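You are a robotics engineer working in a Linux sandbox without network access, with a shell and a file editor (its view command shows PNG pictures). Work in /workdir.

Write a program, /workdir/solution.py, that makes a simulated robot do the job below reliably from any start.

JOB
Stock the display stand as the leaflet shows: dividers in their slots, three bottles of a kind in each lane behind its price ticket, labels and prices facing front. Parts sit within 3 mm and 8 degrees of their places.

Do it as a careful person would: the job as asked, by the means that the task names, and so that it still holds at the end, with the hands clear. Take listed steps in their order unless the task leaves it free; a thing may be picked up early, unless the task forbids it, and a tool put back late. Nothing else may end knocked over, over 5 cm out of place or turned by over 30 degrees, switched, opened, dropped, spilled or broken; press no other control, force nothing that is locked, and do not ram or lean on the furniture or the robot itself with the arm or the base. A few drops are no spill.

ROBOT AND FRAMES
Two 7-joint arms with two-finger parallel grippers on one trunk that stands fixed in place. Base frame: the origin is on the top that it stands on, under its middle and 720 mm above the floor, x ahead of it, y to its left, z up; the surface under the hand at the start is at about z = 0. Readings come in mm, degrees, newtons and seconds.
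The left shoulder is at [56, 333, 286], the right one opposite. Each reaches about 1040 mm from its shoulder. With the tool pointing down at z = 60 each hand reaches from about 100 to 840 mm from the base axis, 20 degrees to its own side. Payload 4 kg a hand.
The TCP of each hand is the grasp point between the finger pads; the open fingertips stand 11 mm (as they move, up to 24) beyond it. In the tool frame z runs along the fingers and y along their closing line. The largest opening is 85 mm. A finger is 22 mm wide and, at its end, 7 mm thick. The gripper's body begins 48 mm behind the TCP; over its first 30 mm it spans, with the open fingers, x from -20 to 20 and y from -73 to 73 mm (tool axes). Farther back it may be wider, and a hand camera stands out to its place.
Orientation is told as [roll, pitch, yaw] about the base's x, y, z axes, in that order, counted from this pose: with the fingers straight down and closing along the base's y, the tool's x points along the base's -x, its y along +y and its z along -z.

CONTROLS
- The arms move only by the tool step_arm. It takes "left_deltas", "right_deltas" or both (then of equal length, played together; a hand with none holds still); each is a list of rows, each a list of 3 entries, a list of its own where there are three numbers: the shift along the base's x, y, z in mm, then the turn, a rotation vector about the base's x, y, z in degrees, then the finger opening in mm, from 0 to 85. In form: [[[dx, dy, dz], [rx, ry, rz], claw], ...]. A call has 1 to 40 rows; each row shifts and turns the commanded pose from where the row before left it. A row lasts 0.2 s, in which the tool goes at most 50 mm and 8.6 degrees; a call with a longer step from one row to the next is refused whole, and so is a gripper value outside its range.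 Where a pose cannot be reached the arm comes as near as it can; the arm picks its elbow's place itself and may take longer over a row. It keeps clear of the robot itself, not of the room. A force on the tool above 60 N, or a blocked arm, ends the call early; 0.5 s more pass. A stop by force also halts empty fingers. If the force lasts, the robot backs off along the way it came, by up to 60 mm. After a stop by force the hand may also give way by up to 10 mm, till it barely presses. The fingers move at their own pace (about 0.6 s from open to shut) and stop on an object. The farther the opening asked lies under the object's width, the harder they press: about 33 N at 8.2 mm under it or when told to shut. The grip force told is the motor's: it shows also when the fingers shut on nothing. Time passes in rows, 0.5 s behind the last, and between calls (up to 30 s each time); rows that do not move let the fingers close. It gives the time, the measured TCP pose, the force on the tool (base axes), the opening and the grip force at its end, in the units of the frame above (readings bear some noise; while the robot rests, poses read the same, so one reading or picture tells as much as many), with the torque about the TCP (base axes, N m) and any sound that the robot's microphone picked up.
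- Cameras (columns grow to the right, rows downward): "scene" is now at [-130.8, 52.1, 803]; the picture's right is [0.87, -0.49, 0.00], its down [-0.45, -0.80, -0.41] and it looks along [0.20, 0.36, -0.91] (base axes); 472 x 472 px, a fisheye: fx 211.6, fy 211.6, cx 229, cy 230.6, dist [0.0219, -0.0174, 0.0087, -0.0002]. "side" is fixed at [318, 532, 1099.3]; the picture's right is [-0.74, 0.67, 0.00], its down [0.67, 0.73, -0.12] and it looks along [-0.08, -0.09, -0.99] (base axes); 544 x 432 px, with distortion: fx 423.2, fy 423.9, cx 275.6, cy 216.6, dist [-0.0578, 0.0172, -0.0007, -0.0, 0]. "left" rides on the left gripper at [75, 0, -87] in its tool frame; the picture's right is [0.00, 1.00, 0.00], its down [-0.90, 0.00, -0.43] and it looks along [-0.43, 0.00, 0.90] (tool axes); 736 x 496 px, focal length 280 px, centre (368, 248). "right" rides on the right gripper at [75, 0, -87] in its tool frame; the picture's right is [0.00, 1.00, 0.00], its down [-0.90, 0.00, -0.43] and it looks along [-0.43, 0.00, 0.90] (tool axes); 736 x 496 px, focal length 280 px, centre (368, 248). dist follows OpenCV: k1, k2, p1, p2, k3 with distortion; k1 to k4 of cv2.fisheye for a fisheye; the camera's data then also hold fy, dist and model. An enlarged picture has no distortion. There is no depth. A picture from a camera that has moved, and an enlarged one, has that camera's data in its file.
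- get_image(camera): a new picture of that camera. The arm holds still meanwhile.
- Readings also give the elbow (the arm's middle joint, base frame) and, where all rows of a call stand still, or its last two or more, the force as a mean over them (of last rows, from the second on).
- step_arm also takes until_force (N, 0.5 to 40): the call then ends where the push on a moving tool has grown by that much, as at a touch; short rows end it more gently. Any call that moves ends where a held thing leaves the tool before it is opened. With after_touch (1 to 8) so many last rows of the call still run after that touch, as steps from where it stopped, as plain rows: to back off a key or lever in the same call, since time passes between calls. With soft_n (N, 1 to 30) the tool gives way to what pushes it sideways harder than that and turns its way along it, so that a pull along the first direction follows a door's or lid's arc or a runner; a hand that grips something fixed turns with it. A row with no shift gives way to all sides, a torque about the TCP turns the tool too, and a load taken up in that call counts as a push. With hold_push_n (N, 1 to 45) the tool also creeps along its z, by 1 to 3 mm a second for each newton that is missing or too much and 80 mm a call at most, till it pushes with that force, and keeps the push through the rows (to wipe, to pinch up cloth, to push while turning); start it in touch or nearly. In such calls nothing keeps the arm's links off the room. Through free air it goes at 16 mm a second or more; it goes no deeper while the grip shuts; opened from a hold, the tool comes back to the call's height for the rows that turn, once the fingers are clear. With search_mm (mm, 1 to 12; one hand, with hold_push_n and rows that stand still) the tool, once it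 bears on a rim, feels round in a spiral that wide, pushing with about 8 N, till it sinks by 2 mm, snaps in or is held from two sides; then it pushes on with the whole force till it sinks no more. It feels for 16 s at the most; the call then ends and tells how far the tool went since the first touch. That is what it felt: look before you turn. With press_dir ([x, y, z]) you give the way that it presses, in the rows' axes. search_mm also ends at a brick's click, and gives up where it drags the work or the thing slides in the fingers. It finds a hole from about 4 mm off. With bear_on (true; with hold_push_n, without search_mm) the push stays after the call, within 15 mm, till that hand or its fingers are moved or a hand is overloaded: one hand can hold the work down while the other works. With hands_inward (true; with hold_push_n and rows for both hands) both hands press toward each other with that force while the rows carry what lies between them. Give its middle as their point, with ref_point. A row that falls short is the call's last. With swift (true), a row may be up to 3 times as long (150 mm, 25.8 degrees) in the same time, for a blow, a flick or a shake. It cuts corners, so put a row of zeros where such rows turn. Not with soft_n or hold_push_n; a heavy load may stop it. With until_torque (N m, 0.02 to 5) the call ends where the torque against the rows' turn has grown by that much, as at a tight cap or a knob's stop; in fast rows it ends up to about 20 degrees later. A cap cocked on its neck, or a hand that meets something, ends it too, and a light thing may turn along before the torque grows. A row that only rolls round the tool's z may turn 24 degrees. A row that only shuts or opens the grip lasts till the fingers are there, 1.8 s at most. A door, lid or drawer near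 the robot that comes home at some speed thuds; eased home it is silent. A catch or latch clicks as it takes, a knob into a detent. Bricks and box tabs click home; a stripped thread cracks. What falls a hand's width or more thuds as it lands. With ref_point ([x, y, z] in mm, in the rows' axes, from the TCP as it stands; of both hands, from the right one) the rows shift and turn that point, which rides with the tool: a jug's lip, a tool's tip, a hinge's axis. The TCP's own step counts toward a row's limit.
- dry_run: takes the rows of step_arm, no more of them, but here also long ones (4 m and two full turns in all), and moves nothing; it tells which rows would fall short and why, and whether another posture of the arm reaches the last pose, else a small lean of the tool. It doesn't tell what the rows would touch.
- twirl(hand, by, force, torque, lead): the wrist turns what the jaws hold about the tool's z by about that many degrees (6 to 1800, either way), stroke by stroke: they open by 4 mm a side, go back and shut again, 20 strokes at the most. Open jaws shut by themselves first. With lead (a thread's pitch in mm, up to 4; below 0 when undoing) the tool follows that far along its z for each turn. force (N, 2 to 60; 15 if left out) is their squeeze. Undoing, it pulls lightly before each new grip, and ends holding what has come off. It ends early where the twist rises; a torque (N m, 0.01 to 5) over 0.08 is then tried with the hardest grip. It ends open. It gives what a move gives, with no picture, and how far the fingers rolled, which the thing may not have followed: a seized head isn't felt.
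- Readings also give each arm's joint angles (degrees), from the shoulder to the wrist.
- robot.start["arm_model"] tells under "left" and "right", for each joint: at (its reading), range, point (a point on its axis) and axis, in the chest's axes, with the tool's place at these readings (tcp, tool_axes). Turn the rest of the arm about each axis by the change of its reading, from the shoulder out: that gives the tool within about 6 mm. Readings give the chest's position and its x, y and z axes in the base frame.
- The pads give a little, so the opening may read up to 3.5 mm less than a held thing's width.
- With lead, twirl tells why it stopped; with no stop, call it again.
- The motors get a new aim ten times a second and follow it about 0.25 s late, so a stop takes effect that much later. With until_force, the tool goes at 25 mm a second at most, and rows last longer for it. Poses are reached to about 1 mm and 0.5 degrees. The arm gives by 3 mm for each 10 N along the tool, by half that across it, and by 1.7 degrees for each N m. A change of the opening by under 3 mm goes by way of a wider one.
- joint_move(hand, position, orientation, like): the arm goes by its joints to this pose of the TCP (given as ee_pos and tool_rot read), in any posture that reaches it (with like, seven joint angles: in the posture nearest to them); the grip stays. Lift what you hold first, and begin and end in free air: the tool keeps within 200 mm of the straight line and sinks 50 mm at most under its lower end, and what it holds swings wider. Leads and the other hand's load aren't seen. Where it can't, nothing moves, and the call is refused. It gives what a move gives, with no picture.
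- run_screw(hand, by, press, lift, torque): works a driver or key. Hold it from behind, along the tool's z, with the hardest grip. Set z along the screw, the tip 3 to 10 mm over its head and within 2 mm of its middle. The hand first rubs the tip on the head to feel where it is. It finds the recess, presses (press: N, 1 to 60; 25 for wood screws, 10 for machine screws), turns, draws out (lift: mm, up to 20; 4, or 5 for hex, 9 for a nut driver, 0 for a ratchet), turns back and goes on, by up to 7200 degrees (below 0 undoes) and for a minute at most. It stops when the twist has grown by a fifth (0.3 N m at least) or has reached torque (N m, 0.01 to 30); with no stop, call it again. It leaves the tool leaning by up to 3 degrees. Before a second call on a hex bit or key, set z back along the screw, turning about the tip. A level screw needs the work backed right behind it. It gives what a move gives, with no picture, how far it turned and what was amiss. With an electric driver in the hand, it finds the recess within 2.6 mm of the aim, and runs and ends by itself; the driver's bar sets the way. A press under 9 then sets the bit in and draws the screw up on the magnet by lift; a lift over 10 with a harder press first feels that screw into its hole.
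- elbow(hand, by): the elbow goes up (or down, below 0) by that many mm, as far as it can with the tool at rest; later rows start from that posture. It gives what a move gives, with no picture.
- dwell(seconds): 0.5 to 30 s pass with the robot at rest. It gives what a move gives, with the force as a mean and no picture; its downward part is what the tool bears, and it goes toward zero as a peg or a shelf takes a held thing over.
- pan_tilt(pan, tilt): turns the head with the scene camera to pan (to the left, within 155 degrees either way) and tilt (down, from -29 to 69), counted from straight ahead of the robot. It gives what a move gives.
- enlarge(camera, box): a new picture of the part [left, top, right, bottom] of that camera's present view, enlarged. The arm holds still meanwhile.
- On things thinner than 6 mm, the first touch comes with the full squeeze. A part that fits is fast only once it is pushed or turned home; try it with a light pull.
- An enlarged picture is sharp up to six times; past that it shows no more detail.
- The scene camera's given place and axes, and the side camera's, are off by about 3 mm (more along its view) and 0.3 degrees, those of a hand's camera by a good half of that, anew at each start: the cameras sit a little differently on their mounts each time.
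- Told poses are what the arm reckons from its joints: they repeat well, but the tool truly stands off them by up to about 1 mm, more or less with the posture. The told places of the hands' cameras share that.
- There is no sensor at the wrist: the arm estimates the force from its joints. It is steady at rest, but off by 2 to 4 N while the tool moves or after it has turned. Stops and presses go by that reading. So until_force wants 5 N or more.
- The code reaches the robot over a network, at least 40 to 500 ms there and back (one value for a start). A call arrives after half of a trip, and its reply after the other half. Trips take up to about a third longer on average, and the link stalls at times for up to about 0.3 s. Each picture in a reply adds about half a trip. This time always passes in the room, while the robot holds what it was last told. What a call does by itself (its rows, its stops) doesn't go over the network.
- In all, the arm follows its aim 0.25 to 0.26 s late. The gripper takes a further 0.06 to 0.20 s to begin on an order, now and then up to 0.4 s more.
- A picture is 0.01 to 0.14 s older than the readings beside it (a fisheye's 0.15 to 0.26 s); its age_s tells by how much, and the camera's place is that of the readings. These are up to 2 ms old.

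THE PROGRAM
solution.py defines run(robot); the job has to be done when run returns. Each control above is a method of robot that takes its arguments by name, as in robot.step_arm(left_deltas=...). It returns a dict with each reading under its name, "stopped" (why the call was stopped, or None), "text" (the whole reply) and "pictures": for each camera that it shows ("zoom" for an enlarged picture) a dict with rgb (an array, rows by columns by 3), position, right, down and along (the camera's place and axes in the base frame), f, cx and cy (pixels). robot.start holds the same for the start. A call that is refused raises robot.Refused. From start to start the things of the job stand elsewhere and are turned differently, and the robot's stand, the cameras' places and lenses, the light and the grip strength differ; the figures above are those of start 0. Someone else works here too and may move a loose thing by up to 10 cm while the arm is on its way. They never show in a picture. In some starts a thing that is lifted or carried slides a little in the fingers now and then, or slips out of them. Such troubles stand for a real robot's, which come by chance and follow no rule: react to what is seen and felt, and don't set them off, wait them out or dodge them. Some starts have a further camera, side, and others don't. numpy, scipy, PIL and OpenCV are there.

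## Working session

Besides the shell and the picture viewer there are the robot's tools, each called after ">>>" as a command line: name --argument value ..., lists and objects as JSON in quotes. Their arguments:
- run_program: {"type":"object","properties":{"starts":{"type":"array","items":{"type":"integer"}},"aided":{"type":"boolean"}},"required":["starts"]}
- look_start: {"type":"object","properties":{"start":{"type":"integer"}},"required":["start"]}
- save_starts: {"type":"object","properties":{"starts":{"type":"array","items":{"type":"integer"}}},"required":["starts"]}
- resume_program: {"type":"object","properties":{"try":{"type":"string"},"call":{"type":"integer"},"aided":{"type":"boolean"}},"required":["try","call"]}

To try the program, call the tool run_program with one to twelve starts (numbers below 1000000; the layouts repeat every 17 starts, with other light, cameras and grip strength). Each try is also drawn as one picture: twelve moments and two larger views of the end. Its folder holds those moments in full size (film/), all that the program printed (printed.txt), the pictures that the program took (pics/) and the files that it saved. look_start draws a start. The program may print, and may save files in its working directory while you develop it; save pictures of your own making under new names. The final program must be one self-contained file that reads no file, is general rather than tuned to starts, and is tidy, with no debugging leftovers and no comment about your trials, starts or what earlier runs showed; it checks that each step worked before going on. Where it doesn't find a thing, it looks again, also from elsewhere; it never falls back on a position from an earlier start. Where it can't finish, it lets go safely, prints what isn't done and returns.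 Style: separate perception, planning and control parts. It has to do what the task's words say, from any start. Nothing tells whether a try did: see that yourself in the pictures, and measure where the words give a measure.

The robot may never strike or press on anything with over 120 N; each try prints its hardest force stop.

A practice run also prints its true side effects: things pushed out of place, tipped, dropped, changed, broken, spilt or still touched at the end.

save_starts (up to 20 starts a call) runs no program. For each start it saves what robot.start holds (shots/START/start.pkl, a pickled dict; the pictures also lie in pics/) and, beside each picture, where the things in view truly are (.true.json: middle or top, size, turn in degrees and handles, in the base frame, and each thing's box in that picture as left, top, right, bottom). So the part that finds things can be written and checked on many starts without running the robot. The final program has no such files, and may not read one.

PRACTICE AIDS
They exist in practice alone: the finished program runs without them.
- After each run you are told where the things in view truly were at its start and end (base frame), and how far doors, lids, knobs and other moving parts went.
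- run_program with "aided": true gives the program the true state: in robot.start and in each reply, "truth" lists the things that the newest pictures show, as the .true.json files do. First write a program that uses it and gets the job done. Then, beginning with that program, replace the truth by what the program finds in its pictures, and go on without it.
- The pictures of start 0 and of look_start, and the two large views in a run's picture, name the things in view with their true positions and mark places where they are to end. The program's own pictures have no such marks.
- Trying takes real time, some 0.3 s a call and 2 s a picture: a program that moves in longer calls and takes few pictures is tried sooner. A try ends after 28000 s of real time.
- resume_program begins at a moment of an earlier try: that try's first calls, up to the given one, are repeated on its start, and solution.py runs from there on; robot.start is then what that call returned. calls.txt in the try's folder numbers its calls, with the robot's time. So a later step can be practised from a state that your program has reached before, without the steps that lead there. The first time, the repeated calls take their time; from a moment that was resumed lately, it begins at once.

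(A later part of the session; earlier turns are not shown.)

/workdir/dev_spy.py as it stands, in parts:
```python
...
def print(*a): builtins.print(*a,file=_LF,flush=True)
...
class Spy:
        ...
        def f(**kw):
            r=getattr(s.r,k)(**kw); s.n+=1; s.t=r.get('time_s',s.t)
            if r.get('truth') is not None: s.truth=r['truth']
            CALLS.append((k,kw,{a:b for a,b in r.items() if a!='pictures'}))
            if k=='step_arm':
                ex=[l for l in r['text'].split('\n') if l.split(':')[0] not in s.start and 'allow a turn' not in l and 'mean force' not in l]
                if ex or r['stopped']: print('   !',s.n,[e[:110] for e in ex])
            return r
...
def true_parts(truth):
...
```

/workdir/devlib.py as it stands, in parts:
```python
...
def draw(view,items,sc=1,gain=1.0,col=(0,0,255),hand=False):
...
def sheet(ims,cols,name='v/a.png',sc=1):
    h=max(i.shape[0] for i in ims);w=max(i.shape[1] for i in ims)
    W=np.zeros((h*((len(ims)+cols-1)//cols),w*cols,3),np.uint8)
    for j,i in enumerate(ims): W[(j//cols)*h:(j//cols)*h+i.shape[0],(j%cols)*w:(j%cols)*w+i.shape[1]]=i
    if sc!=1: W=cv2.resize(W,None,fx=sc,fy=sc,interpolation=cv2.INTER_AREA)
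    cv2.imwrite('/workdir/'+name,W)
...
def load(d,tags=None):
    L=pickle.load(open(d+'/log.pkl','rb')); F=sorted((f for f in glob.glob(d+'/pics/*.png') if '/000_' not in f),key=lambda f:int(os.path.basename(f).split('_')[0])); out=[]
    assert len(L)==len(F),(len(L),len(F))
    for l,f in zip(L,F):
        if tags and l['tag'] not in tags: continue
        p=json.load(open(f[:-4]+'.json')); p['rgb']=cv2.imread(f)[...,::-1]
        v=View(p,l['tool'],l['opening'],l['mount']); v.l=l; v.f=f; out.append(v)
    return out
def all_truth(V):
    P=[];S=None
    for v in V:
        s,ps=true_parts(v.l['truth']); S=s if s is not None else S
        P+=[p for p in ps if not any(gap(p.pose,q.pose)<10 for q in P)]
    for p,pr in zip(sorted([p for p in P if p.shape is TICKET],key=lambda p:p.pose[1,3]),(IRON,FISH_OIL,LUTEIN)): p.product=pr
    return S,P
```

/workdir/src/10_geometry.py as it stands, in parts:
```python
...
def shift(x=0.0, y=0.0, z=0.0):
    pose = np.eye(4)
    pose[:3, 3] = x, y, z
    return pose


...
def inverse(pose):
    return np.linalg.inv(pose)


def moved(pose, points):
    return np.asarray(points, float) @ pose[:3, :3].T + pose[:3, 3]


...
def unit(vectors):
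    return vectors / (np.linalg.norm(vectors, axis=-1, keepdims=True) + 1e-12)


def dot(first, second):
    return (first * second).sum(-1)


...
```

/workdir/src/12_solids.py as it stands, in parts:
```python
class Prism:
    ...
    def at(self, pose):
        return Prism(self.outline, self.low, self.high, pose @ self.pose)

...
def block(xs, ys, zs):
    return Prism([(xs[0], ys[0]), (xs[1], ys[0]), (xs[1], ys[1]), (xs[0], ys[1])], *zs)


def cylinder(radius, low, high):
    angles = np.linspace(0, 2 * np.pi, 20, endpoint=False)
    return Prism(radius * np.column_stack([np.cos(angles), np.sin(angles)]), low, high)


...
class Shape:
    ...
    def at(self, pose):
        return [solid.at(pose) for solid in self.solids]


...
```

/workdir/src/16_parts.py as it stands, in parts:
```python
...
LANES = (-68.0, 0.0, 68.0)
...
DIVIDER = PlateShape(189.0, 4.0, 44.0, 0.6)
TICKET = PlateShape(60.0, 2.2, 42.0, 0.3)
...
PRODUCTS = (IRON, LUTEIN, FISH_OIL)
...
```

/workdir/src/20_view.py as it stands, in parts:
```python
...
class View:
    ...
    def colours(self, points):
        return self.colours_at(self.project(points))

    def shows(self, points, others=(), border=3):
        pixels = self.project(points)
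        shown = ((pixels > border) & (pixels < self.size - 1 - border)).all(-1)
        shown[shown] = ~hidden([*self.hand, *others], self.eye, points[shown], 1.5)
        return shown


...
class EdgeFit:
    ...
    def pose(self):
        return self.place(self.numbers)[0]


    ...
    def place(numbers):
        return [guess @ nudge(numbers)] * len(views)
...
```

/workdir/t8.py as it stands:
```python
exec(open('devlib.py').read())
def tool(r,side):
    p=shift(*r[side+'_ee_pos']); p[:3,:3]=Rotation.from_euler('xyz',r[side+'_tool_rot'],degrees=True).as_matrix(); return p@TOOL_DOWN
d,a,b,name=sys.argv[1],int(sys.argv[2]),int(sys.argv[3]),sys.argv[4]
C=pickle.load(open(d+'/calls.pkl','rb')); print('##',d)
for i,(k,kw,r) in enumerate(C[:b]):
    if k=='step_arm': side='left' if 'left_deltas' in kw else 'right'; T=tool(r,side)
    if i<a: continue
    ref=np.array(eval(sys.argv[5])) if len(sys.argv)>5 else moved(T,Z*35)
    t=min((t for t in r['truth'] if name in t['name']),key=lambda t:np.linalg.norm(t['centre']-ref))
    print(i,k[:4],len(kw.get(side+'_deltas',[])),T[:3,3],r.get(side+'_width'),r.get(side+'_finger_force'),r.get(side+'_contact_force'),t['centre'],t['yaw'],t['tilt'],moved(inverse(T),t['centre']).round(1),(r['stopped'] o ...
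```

View /workdir/v/a.png

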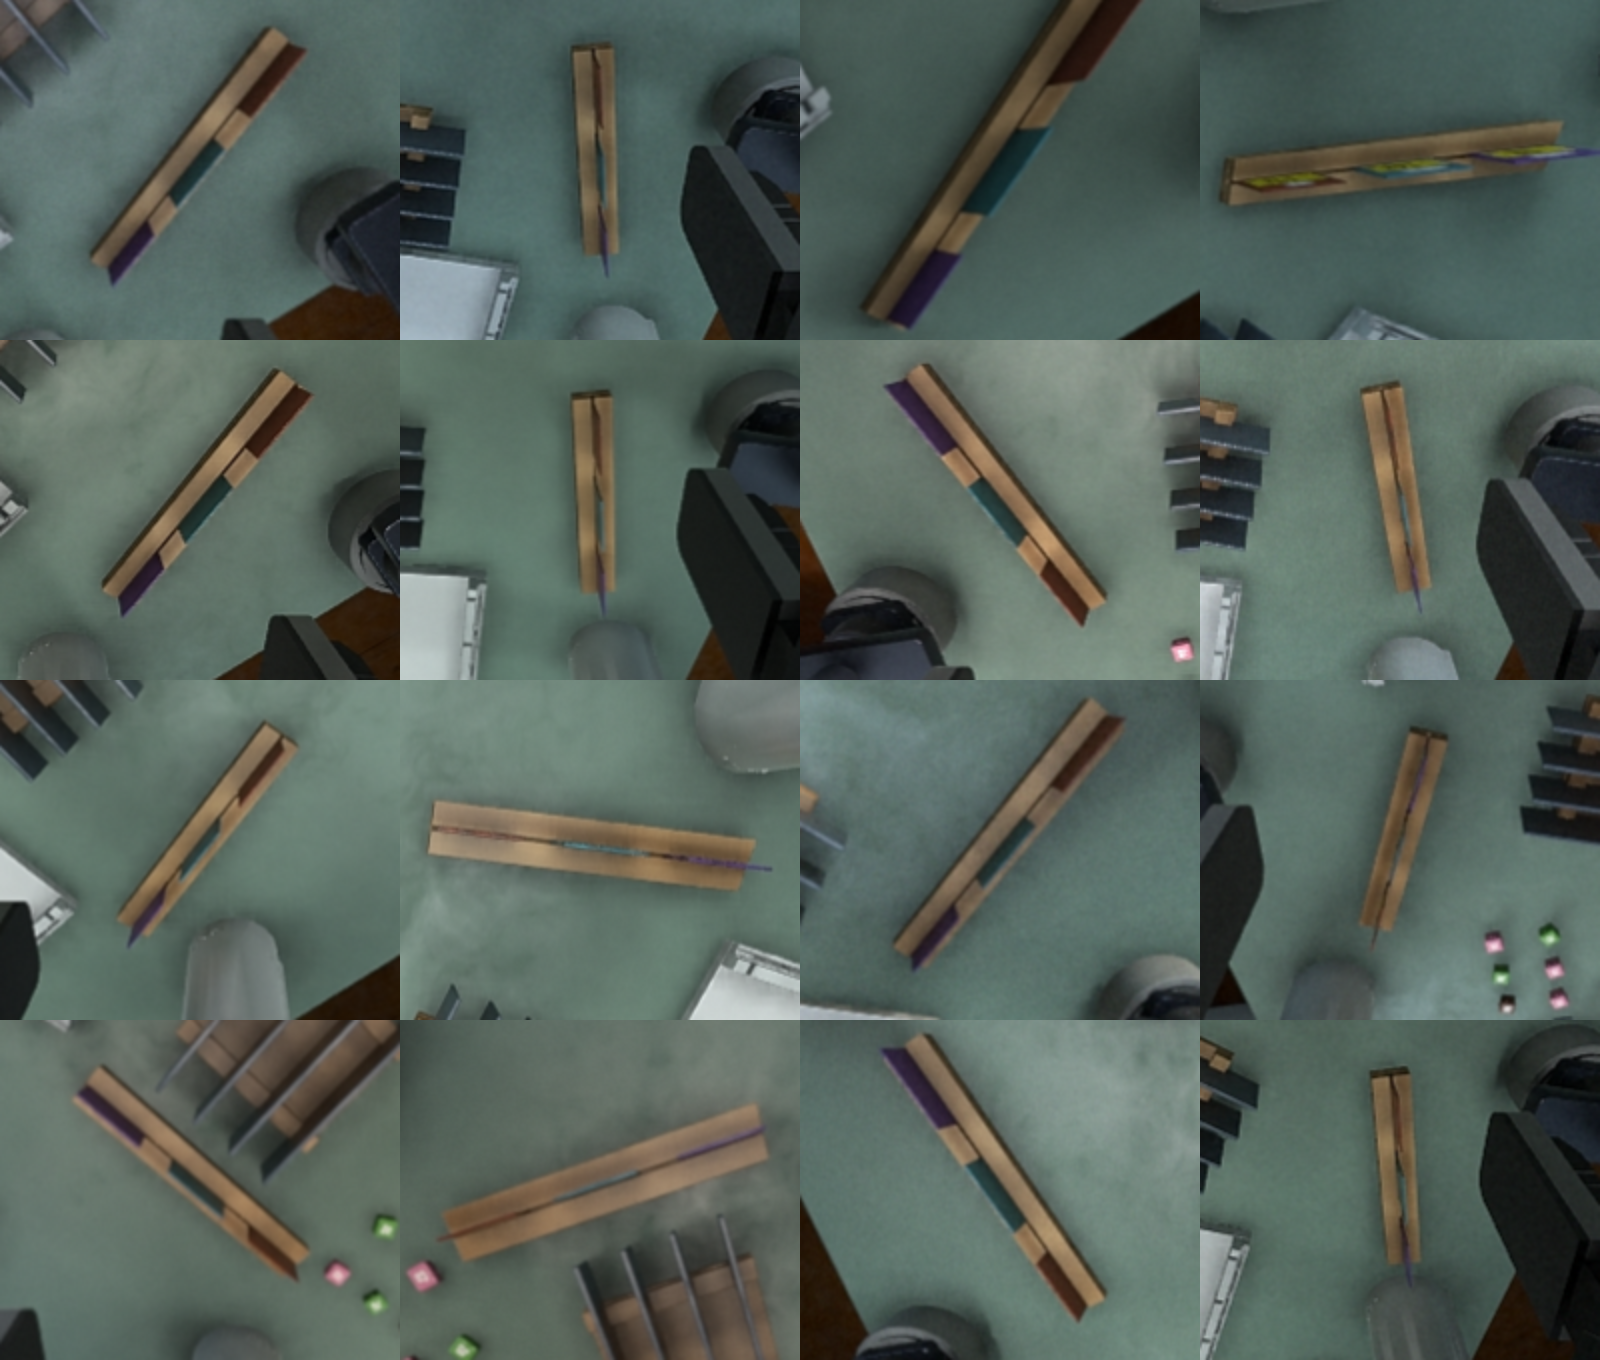

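```bash
cd /workdir && cat > t10.py <<'E'
exec(open('devlib.py').read())
import collections
D=collections.defaultdict(list)
def grid(xs,ys,zs): return np.array(list(itertools.product(xs,ys,zs)),float)
for d in sorted(glob.glob('runs/007_*'))+['runs/006_start9']:
    V=load(d,['survey']); S,P=all_truth(V); A=load(d,['survey','pick','done','place0'])
    for side in('left','right'):
        vs=[v for v in V if v.l['side']==side]
        def get(pts,nrm,views,skip=None,P=P,mn=.25):
            out=[]
            for v in views:
                ok=dot(unit(v.eye-pts),nrm)>mn
                if ok.any(): ok[ok]=v.shows(pts[ok],[s for p in P if p is not skip for s in p.solids]+[block((-150,35),(-60,60),(0,900))]+[cylinder(55,0,600).at(shift(60,y)) for y in(-330,330)])
                if ok.any(): out.append(v.colours(pts[ok]))
            return np.vstack(out) if out else np.zeros((0,3))
        W=np.median(get(moved(S,grid(range(-80,81,20),range(-50,61,20),[14])),Z,vs),0)
        px=np.vstack([v.rgb[:280:4,::4].reshape(-1,3) for v in vs]); L=np.log(px+8); ch=np.c_[L[:,0]-L[:,1],L[:,2]-L[:,1]]
        H,xe,ye=np.histogram2d(*ch.T,80,[[-1,1],[-1,1]]); i,j=np.unravel_index(ndimage.gaussian_filter(H,1.5).argmax(),H.shape); T=np.median(px[np.hypot(ch[:,0]-xe[i]-.0125,ch[:,1]-ye[j]-.0125)<.06],0)
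        print(d[-6:],side[0],'white',W.round(),'table',T,T/W)
        for p in P:
            if p.is_bottle:
                D[p.name+' cap'].append(get(moved(p.pose,grid([-9,0,9],[-9,0,9],[p.shape.height])),Z,vs,p)/W)
                a=np.radians(np.arange(0,360,15)); o=np.c_[np.cos(a),np.sin(a),0*a]
                for nm,zs,r in ((' label',np.linspace(*p.shape.label,8)[1:-1],p.shape.radius),(' capside',np.linspace(*p.shape.cap,5)[1:-1],p.shape.cap_radius)):
                    for z in zs: D[p.name+nm].append(get(moved(p.pose,o*r+Z*z),o@p.pose[:3,:3].T,vs,p,mn=.4)/W)
            else:
                for sg in (1,-1):
                    D[p.name+('' if p.shape is DIVIDER else ' back' if sg>0 else ' front')].append(get(moved(p.pose,grid(np.linspace(-.4,.4,7)*p.shape.length,[sg*2],[20,26,32])),sg*p.pose[:3,1],vs,p)/W)
        for x,pr in zip(LANES,PRODUCTS): D[pr.name+' header'].append(get(moved(S,grid(x+np.arange(-24,25,4),[98.7],range(52,68,3))),-S[:3,1],[v for v in A[:18] if v.l['side']==side],mn=.35)/W)
        D['white'].append(get(moved(S,grid(range(-100,101,20),range(-60,71,20),[14])),Z,vs)/W)
        t=[p for p in P if p.shape is TICKET]
        D['wood'].append(np.vstack([get(moved(p.pose,grid([-20,0,20],[-9,9],[16])),Z,vs) for p in t])/W)
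for k in sorted(D):
    c=np.vstack(D[k]).clip(0); 
    if len(c)<5: continue
    L=np.log(c+.04); f=np.c_[L.mean(1),L[:,0]-L[:,1],L[:,2]-L[:,1]]
    print(k.ljust(24),len(c),np.median(c,0),'lum',np.percentile(f[:,0],[5,50,95]),'rg',np.percentile(f[:,1],[5,50,95]),'bg',np.percentile(f[:,2],[5,50,95]))
E
python3 t10.py
```

```text
start0 l white [182. 192. 202.] table [ 94. 116. 111.] [0.52 0.6  0.55]
start0 r white [162. 181. 192.] table [76. 98. 96.] [0.47 0.54 0.5 ]
start1 l white [157. 167. 172.] table [69. 86. 81.] [0.44 0.51 0.47]
start1 r white [151. 166. 174.] table [69. 88. 84.] [0.46 0.53 0.48]
start2 l white [181. 184. 181.] table [ 94. 112.  99.] [0.52 0.61 0.55]
start2 r white [182. 194. 191.] table [ 86. 106.  94.] [0.47 0.55 0.49]
start3 l white [203. 203. 205.] table [101. 117. 107.] [0.5  0.58 0.52]
start3 r white [202. 210. 214.] table [102. 122. 111.] [0.51 0.58 0.52]
start4 l white [185. 193. 192.] table [ 89. 110. 101.] [0.48 0.57 0.53]
start4 r white [200. 207. 206.] table [100. 122. 111.] [0.5  0.59 0.54]
start5 l white [173. 179. 188.] table [ 82. 100.  95.] [0.47 0.56 0.51]
start5 r white [184. 195. 201.] table [ 91. 112. 105.] [0.49 0.58 0.52]
start6 l white [196. 197. 198.] table [ 95. 112. 104.] [0.48 0.57 0.53]
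start6 r white [190. 190. 190.] table [ 92. 104.  93.] [0.49 0.55 0.49]
start7 l white [214. 221. 224.] table [103. 126. 116.] [0.48 0.57 0.52]
start7 r white [179. 188. 187.] table [ 86. 104.  94.] [0.48 0.55 0.5 ]
start9 l white [226. 215. 198.] table [114. 127. 106.] [0.5  0.59 0.54]
start9 r white [198. 195. 188.] table [100. 114. 100.] [0.51 0.58 0.53]
divider                  3881 [0.15 0.16 0.15] lum [-2.04 -1.65 -1.14] rg [-0.21 -0.06  0.18] bg [-0.2   0.    0.11]
fish oil bottle cap      1214 [1.12 1.13 1.14] lum [0.05 0.16 0.27] rg [-0.04  0.    0.02] bg [-0.02  0.01  0.03]
fish oil bottle capside  1760 [0.62 0.62 0.57] lum [-1.13 -0.44  0.14] rg [-0.07  0.    0.16] bg [-0.5  -0.06  0.03]
fish oil bottle label    3276 [0.17 0.33 0.34] lum [-1.6  -1.17 -0.64] rg [-0.84 -0.57 -0.08] bg [-0.08  0.04  0.12]
fish oil header          1710 [0.54 0.62 0.63] lum [-0.99 -0.46 -0.16] rg [-0.59 -0.14 -0.05] bg [-0.04  0.03  0.1 ]
fish oil ticket back     603 [0.19 0.26 0.24] lum [-1.59 -1.29 -0.9 ] rg [-0.55 -0.27  0.11] bg [-0.24 -0.06  0.  ]
iron bottle cap          1181 [1.15 1.15 1.15] lum [0.06 0.18 0.28] rg [-0.02  0.    0.02] bg [-0.03 -0.    0.02]
iron bottle capside      1744 [0.64 0.65 0.6 ] lum [-0.93 -0.4   0.09] rg [-0.09 -0.01  0.14] bg [-0.41 -0.04  0.03]
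iron bottle label        3198 [0.31 0.2  0.16] lum [-1.75 -1.36 -0.4 ] rg [-0.01  0.33  0.61] bg [-0.28 -0.16 -0.04]
iron header              1262 [0.53 0.47 0.46] lum [-1.05 -0.64 -0.13] rg [-0.03  0.09  0.35] bg [-0.06 -0.02  0.02]
iron ticket back         568 [0.3  0.18 0.12] lum [-1.85 -1.49 -1.1 ] rg [0.23 0.45 0.57] bg [-0.46 -0.33 -0.19]
lutein bottle cap        862 [0.85 0.53 0.28] lum [-0.75 -0.6  -0.14] rg [0.23 0.45 0.49] bg [-0.74 -0.55 -0.14]
lutein bottle capside    1087 [0.49 0.37 0.18] lum [-1.83 -1.02 -0.42] rg [0.1  0.23 0.47] bg [-0.87 -0.62 -0.19]
lutein bottle label      1736 [0.4  0.47 0.44] lum [-1.34 -0.74 -0.2 ] rg [-0.26 -0.14 -0.02] bg [-0.12 -0.04  0.01]
lutein header            1237 [0.56 0.55 0.62] lum [-0.9  -0.49 -0.14] rg [-0.04  0.02  0.12] bg [0.03 0.12 0.4 ]
lutein ticket back       661 [0.23 0.16 0.24] lum [-1.63 -1.41 -1.07] rg [0.2  0.3  0.36] bg [-0.11  0.34  0.52]
lutein ticket front      21 [0.43 0.38 0.27] lum [-1.37 -0.98 -0.67] rg [0.05 0.11 0.22] bg [-0.88 -0.12  0.3 ]
white                    5433 [0.99 0.99 0.99] lum [-0.09  0.03  0.12] rg [-0.01 -0.    0.01] bg [-0.01 -0.    0.01]
wood                     781 [0.63 0.5  0.37] lum [-0.98 -0.63 -0.41] rg [0.15 0.22 0.27] bg [-0.38 -0.28 -0.15]
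```

```bash
cd /workdir
grep -A18 "divider" runs/007_start5/log.txt | sed -n 19,38p | cut -c1-170;  python3 t8.py runs/007_start5 76 86 divider | cut -c1-150; cat > t11.py <<'E'
exec(open('devlib.py').read())
V=load('runs/007_start5',['held0','held','place1','gripped'])
ims=[]
for v in V[5:10]+V[20:25]:
    if v.l['tag'] in('held',) and len(ims)%4==2: continue
    S,P=true_parts(v.l['truth']); p=min(P,key=lambda p:np.linalg.norm(p.middle-moved(v.tool,Z*25)))
    ims.append(draw(v,[],1,1.6))
sheet(ims,4,sc=.62)
E
python3 t11.py
```

```text
   fit [ 0.38  0.45  0.   -0.   -0.    0.31] 0.89 
   at grasp [ 0.26 -0.64  0.11] [ 0.04  0.1  -0.21]
   width 3.9 [-0.6 -0.8  1.3]
      truth lift [419.0, -71.0, 56.0] -111.0 0 err [ 1.06 -0.01 -0.46] in hand [-12.99   0.37  19.82]
   held [1.53 0.24 0.82 0.12 0.07 0.18] [0.2  0.11 0.99 0.38 0.84 0.03] 0.91 3.9
      truth  [289.0, 200.0, 115.0] -89.0 0 err [ 4.37  0.59 -1.99] in hand [-13.29   0.88  19.95]
   stand [-1.12  0.27  0.1  -0.02  0.    0.05] [0.13 0.07 0.18 0.05 0.06 0.03] 0.89 658
   held [ 1.19  0.1   0.72  0.04 -0.07 -0.21] [0.2  0.1  1.05 0.38 0.89 0.03] 0.88 3.9
      truth  [291.0, 202.0, 72.0] -89.0 0 err [ 4.68  0.03 -2.21] in hand [-12.77   0.41  20.32]
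   stand [0.19 0.48 0.12 0.   0.02 0.03] [0.13 0.06 0.17 0.05 0.06 0.03] 0.85 545
   settle [ 0.85  0.21 28.41] [-0.06 -0.02  0.03]
   settle [-1.25 -0.47 25.41] [-0.06 -0.02  0.13]
   settle [ 0.25 -0.26 20.78] [0.23 0.38 0.03]
   ! 83 ['stopped in row 11 (right hand): the force on the tool changed by as much as was asked; the commanded pose now ']
   insert stopped in row 11 (right hand): the force on the tool changed by as much as was asked; the commanded pose now lies on the row's line, as far along as the tool g
   RESULT [-1.91 -0.02  0.  ] -0.0
      truth  [292.0, 202.0, 42.0] -89.0 4 err [ 3.4   0.3  -5.52] in hand [-13.04   0.25  65.45]
== 86 140.9 divider right [ 407. -105.    8.] cost 11 lean 0.0
   fit [ 0.76 -0.05  0.02 -0.    0.    0.23] 0.84 
   at grasp [ 0.09 -0.32  0.4 ] [ 0.19 -0.07 -0.13]
## runs/007_start5
76 step 4 [303.8 202.7  92.3] 3.9 33.9 [-0.6, 0.1, 0.3] [291.0, 202.0, 72.0] -89.0 0 [-12.8   0.4  20.3] 
77 get_ 0 [303.8 202.7  92.3] None None None [291.0, 202.0, 72.0] -89.0 0 [-12.8   0.4  20.3] 
78 enla 0 [303.8 202.7  92.3] None None None [291.0, 202.0, 72.0] -89.0 0 [-12.8   0.4  20.3] 
79 step 2 [305.6 203.1  86.7] 3.9 33.9 [0.1, -3.4, 0.9] [292.0, 203.0, 66.0] -89.0 0 [-13.6  -0.2  20.7] 
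80 step 1 [303.5 202.4  83.7] 3.9 34.4 [0.2, -2.4, 1.6] [290.0, 202.0, 63.0] -89.0 0 [-13.5   0.1  20.7] 
81 step 1 [305.3 202.4  79. ] 3.9 33.8 [-1.5, -1.2, 1.3] [292.0, 202.0, 59.0] -89.0 0 [-13.1   0.2  20.1] 
82 step 11 [304.8 202.8  62.9] 3.9 33.7 [0.7, 1.0, 1.9] [292.0, 202.0, 43.0] -89.0 3 [-12.7   0.5  20. ] stopped in row 11 (right hand): the force on 
83 step 1 [304.3 202.7  62.7] 14.0 0.0 [1.1, 1.9, -1.0] [292.0, 202.0, 42.0] -89.0 4 [-12.4   0.5  20.7] 
84 step 4 [304.8 202.5 107.5] 14.0 0.0 [1.9, 0.0, -0.4] [292.0, 202.0, 42.0] -89.0 4 [-13.    0.3  65.5] 
85 get_ 0 [304.8 202.5 107.5] None None None [292.0, 202.0, 42.0] -89.0 4 [-13.    0.3  65.5] 
```

View /workdir/v/a.png

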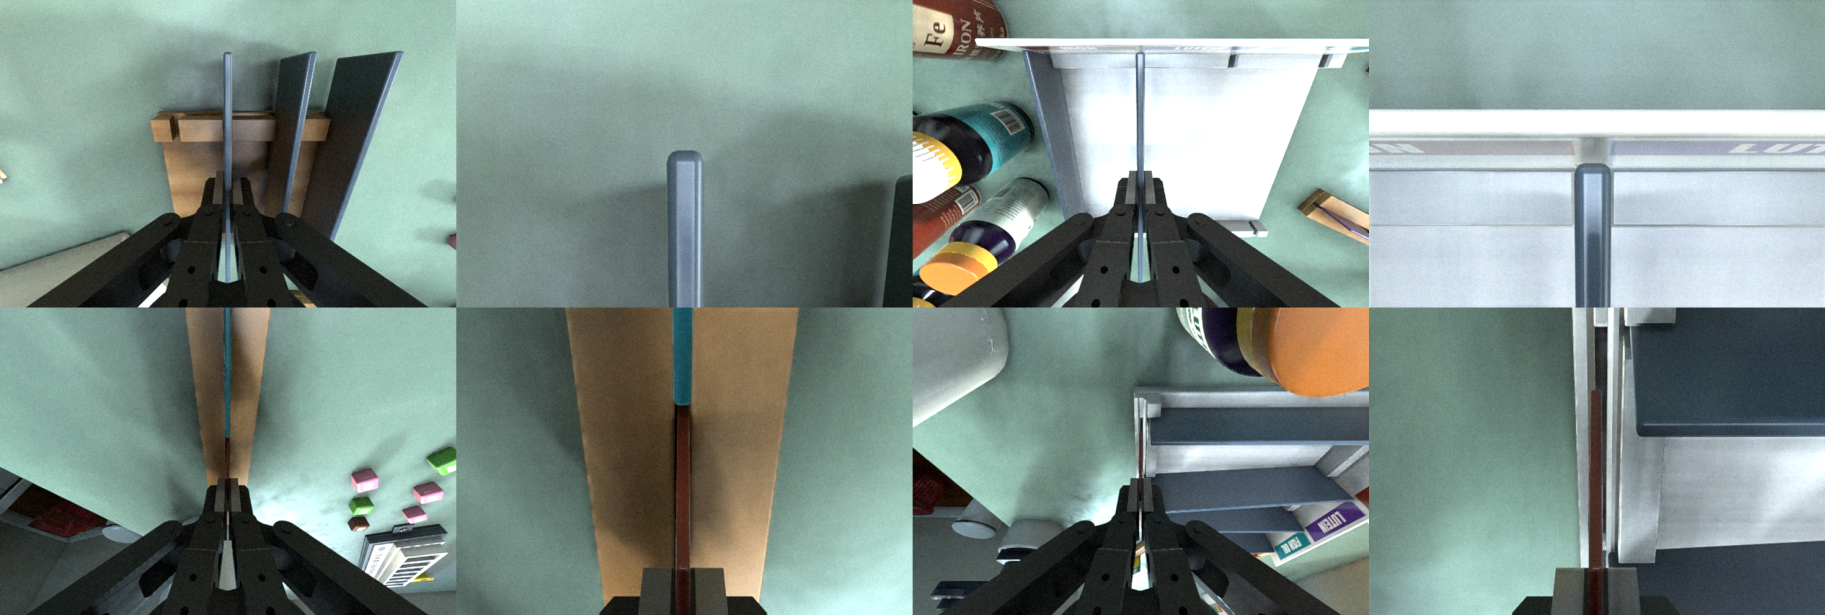

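```bash
cd /workdir && cat > t12.py <<'E'
exec(open('devlib.py').read())
A=[];B=[]
for s in range(8):
    C=pickle.load(open(f'runs/007_start{s}/calls.pkl','rb'))
    for side in('left','right'):
        seq=[];p=None
        for k,kw,r in C:
            if side+'_deltas' in kw:
                q=np.array(r[side+'_ee_pos']); d=np.sum([x[0] for x in kw[side+'_deltas']],0)
                if p is not None: seq.append((d,q-p-d,bool(r['stopped']) or 'out of reach' in r['text'],kw[side+'_deltas'][-1][2],'until_force' in kw))
                p=q
        for a,b,c in zip(seq,seq[1:],seq[2:]):
            if not(a[2] or b[2] or c[2]) and c[3]==0 and np.hypot(*c[0][:2])<3 and c[0][2]<-1.5 and np.hypot(*b[0][:2])<5 and b[0][2]<-1.5:
                for i in (0,1): (B if c[4] else A).append([c[1][i],c[0][i],b[1][i],b[0][i],a[1][i]])
        if s==1 and side=='left':
            e=np.zeros(3)
            for d,x,st,cl,u in seq[8:40]:
                e=e+x if not st else 0*e; print(d.round(1),x.round(1),e.round(1),st,cl)
for M in(np.array(A),np.array(B)):
    w=np.linalg.lstsq(M[:,[1,3,4]],M[:,0],rcond=None)[0]; print(len(M),M.std(0),w,(M[:,0]-M[:,[1,3,4]]@w).std())
E
python3 t12.py; for s in 0 1 2 3 4 5 6 7; do grep -E "^==|RESULT" runs/007_start$s/log.txt | grep -A1 bottle | grep RESULT | sed 's/ *RESULT//' | tr -s ' ' | tr '\n' ';'; echo; done
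```

```text
[-300.7  665.3   99.5] [-0.3  0.2 -0.4] [-0.3  0.2 -0.4] False 85.0
[ 259.4 -690.9 -223.1] [-0.1 -0.5 -1.8] [-0.4 -0.3 -2.2] False 24
[  83.4 -221.   -11.2] [ 0.3  0.  -0.2] [-0.1 -0.3 -2.5] False 24
[  0.9   0.8 -18. ] [0.4 0.3 0.3] [ 0.2  0.  -2.2] False 24
[ -0.4  -0.3 -15.3] [-0.   0.1  0.6] [ 0.2  0.2 -1.7] False 24
[  0.   -0.1 -10.6] [-0.9 -0.5 -0.6] [-0.7 -0.3 -2.3] False 24
[0. 0. 0.] [1.  0.1 0.5] [ 0.3 -0.2 -1.8] False 0.0
[-0.1  0.4 25.1] [-0.3  0.4 -0. ] [-0.1  0.2 -1.9] False 0.0
[-56.5 144.6  60. ] [0.1 0.1 0.6] [ 0.1  0.3 -1.3] False 0.0
[  3.5  -0.1 -43.9] [-0.8 -0.6 -0.8] [-0.8 -0.3 -2.1] False 0.0
[ 2.8  0.3 -3.8] [0.  0.4 0.3] [-0.7  0.1 -1.8] False 0.0
[-0.  -0.4 -4.3] [-0.1 -0.2  0.4] [-0.8 -0.  -1.4] False 0.0
[ 0.1  0.2 -4.4] [-0.3 -0.2  0.2] [-1.1 -0.2 -1.3] False 0.0
[  0.3   0.2 -21.9] [-0.1 -0.2 -0.2] [-1.2 -0.3 -1.5] False 0.0
[0. 0. 0.] [0.9 0.6 0. ] [-0.3  0.3 -1.5] False 14.0
[ 0.  0. 45.] [-0.4  0.1 -0.1] [-0.7  0.4 -1.6] False 14.0
[-161.6 -165.2    0.5] [ 0.8 -0.6 -1. ] [ 0.1 -0.2 -2.5] False 24
[  0.8  -0.5 -19.1] [0.1 0.1 0.5] [ 0.2 -0.2 -2.1] False 24
[ -0.1  -0.1 -15.5] [-0.5  0.4 -0.9] [-0.3  0.2 -3. ] False 24
[ 0.5 -0.4 -9. ] [-0.   0.3  0.2] [-0.3  0.4 -2.9] False 24
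[0. 0. 0.] [ 0.1 -0.1  0.4] [-0.2  0.3 -2.5] False 0.0
[-0.1 -0.2 24.4] [ 0.1 -0.  -0.5] [-0.2  0.3 -3. ] False 0.0
[ 70.2 333.9  48. ] [ 0.5 -0.1  0.3] [ 0.3  0.2 -2.7] False 0.0
[  1.1  -0.  -41.4] [-0.8 -0.5 -0.5] [-0.5 -0.3 -3.2] False 0.0
[ 2.8  0.2 -4.2] [0.8 0.7 0.3] [ 0.3  0.5 -2.9] False 0.0
[-0.8 -0.7 -4.3] [-0.2 -0.3  0.2] [ 0.1  0.2 -2.7] False 0.0
[ 0.2  0.3 -4.2] [ 0.2 -0.4 -0.6] [ 0.4 -0.2 -3.3] False 0.0
[ -0.2   0.4 -12.1] [-0.2  0.1  1.1] [ 0.2 -0.1 -2.1] False 0.0
[0. 0. 0.] [ 0.2  0.7 -0.1] [ 0.4  0.6 -2.2] False 14.0
[ 0.  0. 45.] [-0.3  0.2 -0.1] [ 0.1  0.8 -2.3] False 14.0
[-154.2 -176.4   -6.8] [ 0.3 -0.6 -0.1] [ 0.4  0.2 -2.4] False 24
[  0.4   0.3 -20. ] [-0.2  0.9 -0.6] [ 0.2  1.2 -3. ] False 24
570 [0.42 0.84 0.49 1.23 0.53] [ 0.13 -0.07 -0.04] 0.4062557412185461
162 [0.45 0.36 0.36 0.42 0.42] [ 0.1  69.92 69.77] 0.4421637921968625
 [-1. -0.4 0. ] 0.0; [ 1.02 -0.17 0. ] -6.0; [-0.04 0.1 0. ] 0.0; [-1.09 1.29 0. ] 0.0; [-1.05 -0.52 0. ] -1.0; [-1.05 -0.33 0. ] -1.0; [-1.15 0.99 0. ] 1.0; [-1.07 0.26 0. ] 0.0;
 [-1.02 0.6 0. ] -1.0; [-0.99 0.79 0. ] 0.0; [-2.06 1.06 0. ] 0.0; [-0.08 0.31 0. ] 0.0; [-1.07 0.48 0. ] 0.0; [-1.08 1.67 0. ] 1.0; [0.85 1.02 0. ] 0.0; [-0.09 1.28 0. ] 1.0;
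 [-1.19 1.05 0. ] 1.0; [-0.01 1.02 0. ] 1.0; [-0.4 1.24 0. ] -1.0; [-1.91 0.61 0. ] -0.0; [-1.73 -0.34 0. ] -0.0; [-0.3 1.62 0. ] -0.0; [-1.11 3.08 0. ] -0.0;
 [-0.01 -0. 0. ] 0.0; [ 0.96 -1.21 0. ] -1.0; [-0.98 -2.26 0. ] 0.0; [-0.94 0.7 0. ] 0.0; [ 1.05 -0.52 0. ] 1.0; [0.08 0.31 0. ] 0.0; [1.12 0.36 0. ] 1.0; [ 0.06 -1.1 0. ] -3.0;
 [ 0.87 -0.61 0. ] 0.0; [-0.12 -1.12 0. ] 0.0; [0.26 0.41 0. ] -1.0; [ 0.04 -0.94 0. ] 1.0; [0.21 0.49 0. ] 1.0; [-0.68 0.73 0. ] 0.0; [-0.66 0.5 0. ] 1.0;
 [-0.99 1.01 0. ] 0.0; [1.99 0.77 0. ] -4.0; [ 0.05 -0.28 0. ] -1.0; [1.06 0.67 0. ] -1.0; [-0.93 0.52 0. ] 2.0; [-3.91 1.38 0. ] 2.0; [ 1.09 -1.64 0. ] 0.0; [1.15 3.89 0. ] 0.0;
 [ 0.52 -0.84 0. ] 1.0; [-1.21 -0.77 0. ] 1.0; [0.66 0.05 0. ] 0.0; [1.05 0.52 0. ] 0.0; [-4.66 0.01 0. ] 1.0; [ 0.67 -0.66 0. ] 0.0; [ 0.38 -0.01 0. ] 1.0; [1.1 2.6 0. ] 1.0;
 [ 0.83 -0.84 0. ] 1.0; [2.01 1.19 0. ] 0.0; [1.92 1.23 0. ] 0.0; [-0.61 0.54 0. ] 0.0; [-0.17 -1.51 0. ] 0.0; [0.82 1.52 0. ] -1.0; [0.11 0.09 0. ] -1.0; [-0.1 -0.18 0. ] 0.0;
```

```bash
cd /workdir && python3 t8.py runs/007_start6 291 305 lutein | cut -c1-130 | grep -v get_;  grep -A18 "== 287" runs/007_start6/log.txt | cut -c1-150 | grep -E "held|stand|truth"; grep -B16 "RESULT \[-3.91" runs/007_start5/log.txt | cut -c1-150 | grep -E "held|stand|truth"
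```

```text
## runs/007_start6
291 step 1 [326.7 372.7 105. ] 40.7 21.8 [-0.1, 0.1, -0.9] [327.0, 373.0, 51.0] -1.0 0 [-0.5  0.2 54. ] 
293 step 4 [326.3 371.4 128.8] 40.7 21.7 [-0.1, 0.5, -0.4] [326.0, 372.0, 74.0] -1.0 1 [-0.7  0.1 54.8] 
295 step 14 [314.7 104.1 248.2] 40.7 21.6 [-3.1, -1.7, 3.4] [316.0, 105.0, 194.0] -85.0 1 [-1.3  0.9 54.2] 
297 step 8 [316.4 103.9 154.1] 40.7 21.6 [-2.5, -1.0, 3.2] [317.0, 104.0, 100.0] -85.0 1 [-0.5  0.  54.1] 
299 step 2 [317.9 104.2 148.2] 40.7 21.8 [-3.8, -1.7, 3.8] [319.0, 105.0, 94.0] -85.0 1 [-1.1  0.7 54.2] 
300 step 1 [317.5 104.7 145. ] 40.7 21.7 [-3.6, -1.0, 3.1] [318.0, 104.0, 91.0] -84.0 0 [-0.5 -0.1 54. ] 
301 step 1 [317.5 104.8 140.3] 40.7 21.7 [-3.2, -0.2, 1.9] [318.0, 105.0, 86.0] -84.0 0 [-0.5  0.3 54.3] 
302 step 11 [318.2 105.  119.2] 40.7 22.2 [-1.6, -0.8, 2.9] [319.0, 105.0, 65.0] -84.0 0 [-0.8  0.2 54.2] stopped in row 11 (left 
303 step 1 [318.2 105.1 119. ] 47.9 0.1 [-1.8, -0.3, 2.2] [318.0, 109.0, 65.0] -84.0 2 [-0.2  4.2 54. ] 
304 step 4 [317.2 104.6 164. ] 47.9 0.0 [-0.5, -2.1, 1.5] [318.0, 110.0, 65.0] -83.0 0 [-1.4  5.8 99. ] 
      truth lift [322.0, 340.0, 73.0] -126.0 1 err [-0.27 -0.2   0.08] in hand [-0.1   0.32 50.8 ]
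   held [-0.31 -0.07 -0.45 -0.08  2.06  0.  ] [0.18 0.1  0.23 0.15 0.15 0.3 ] 0.82 40.0
      truth  [294.0, 100.0, 193.0] -89.0 1 err [-2.67 -0.36 -0.03] in hand [-0.56  0.28 49.7 ]
   stand [-1.02 -1.87 -0.03  0.    0.    0.03] [0.19 0.08 0.3  0.07 0.07 0.06] 0.95 378
   held [ 0.14  0.35 -0.15 -0.24  0.08  0.  ] [0.18 0.11 0.23 0.15 0.17 0.3 ] 0.83 40.0
      truth  [294.0, 100.0, 96.0] -89.0 2 err [-1.62  1.03  0.24] in hand [-0.13 -0.06 50.23]
   stand [-0.4   0.11  0.23 -0.    0.    0.02] [0.16 0.06 0.23 0.07 0.07 0.05] 0.87 398
```

```bash
cd /workdir
cat > t11.py <<'E'
exec(open('devlib.py').read())
best={}
for s in (1,5,6):
  for v in load(f'runs/007_start{s}',['done','place0','pick']):
    S,P=true_parts(v.l['truth'])
    if S is None: continue
    for p in P:
        if p.shape is TICKET and p.pose[2,3]>12 and v.shows(moved(p.pose,p.shape.corners),[s for q in P if q is not p for s in q.solids]).all():
            k=round(moved(inverse(S),p.middle)[0]/68); m=-dot(unit(v.eye-p.middle),p.pose[:3,1])/np.linalg.norm(v.eye-p.middle)
            if m>best.get(k,(0,))[0]: best[k]=(m,v,p,S)
ims=[]
for k,(m,v,p,S) in best.items():
    x,z=np.meshgrid(np.arange(-35,35,.2),np.arange(47,-3,-.2)); c=v.colours(moved(p.pose,np.stack([x,0*x-1.1,z],-1))); ims.append((c[...,::-1]*1.4).clip(0,255).astype(np.uint8))
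    print(k,np.percentile(v.rgb.reshape(-1,3),97,0),c[20:200:15,45:50].mean(1).round().tolist())
sheet(ims,3)
E
python3 t11.py
```

```text
-1 [153. 154. 157.] [[63.0, 47.0, 43.0], [63.0, 48.0, 43.0], [63.0, 48.0, 44.0], [62.0, 48.0, 39.0], [63.0, 54.0, 35.0], [75.0, 70.0, 37.0], [89.0, 88.0, 37.0], [99.0, 101.0, 43.0], [83.0, 80.0, 41.0], [56.0, 48.0, 36.0], [53.0, 47.0, 44.0], [60.0, 60.0, 61.0]]
0 [146. 157. 158.] [[63.0, 54.0, 86.0], [63.0, 56.0, 90.0], [59.0, 53.0, 85.0], [61.0, 59.0, 81.0], [66.0, 67.0, 80.0], [71.0, 74.0, 79.0], [71.0, 75.0, 75.0], [68.0, 73.0, 71.0], [58.0, 64.0, 63.0], [45.0, 51.0, 53.0], [46.0, 52.0, 55.0], [61.0, 66.0, 69.0]]
1 [139. 140. 142.] [[9.0, 40.0, 46.0], [13.0, 44.0, 50.0], [10.0, 40.0, 47.0], [19.0, 47.0, 55.0], [17.0, 45.0, 51.0], [20.0, 45.0, 53.0], [21.0, 49.0, 57.0], [25.0, 51.0, 56.0], [38.0, 61.0, 67.0], [32.0, 55.0, 61.0], [28.0, 52.0, 55.0], [30.0, 55.0, 60.0]]
```

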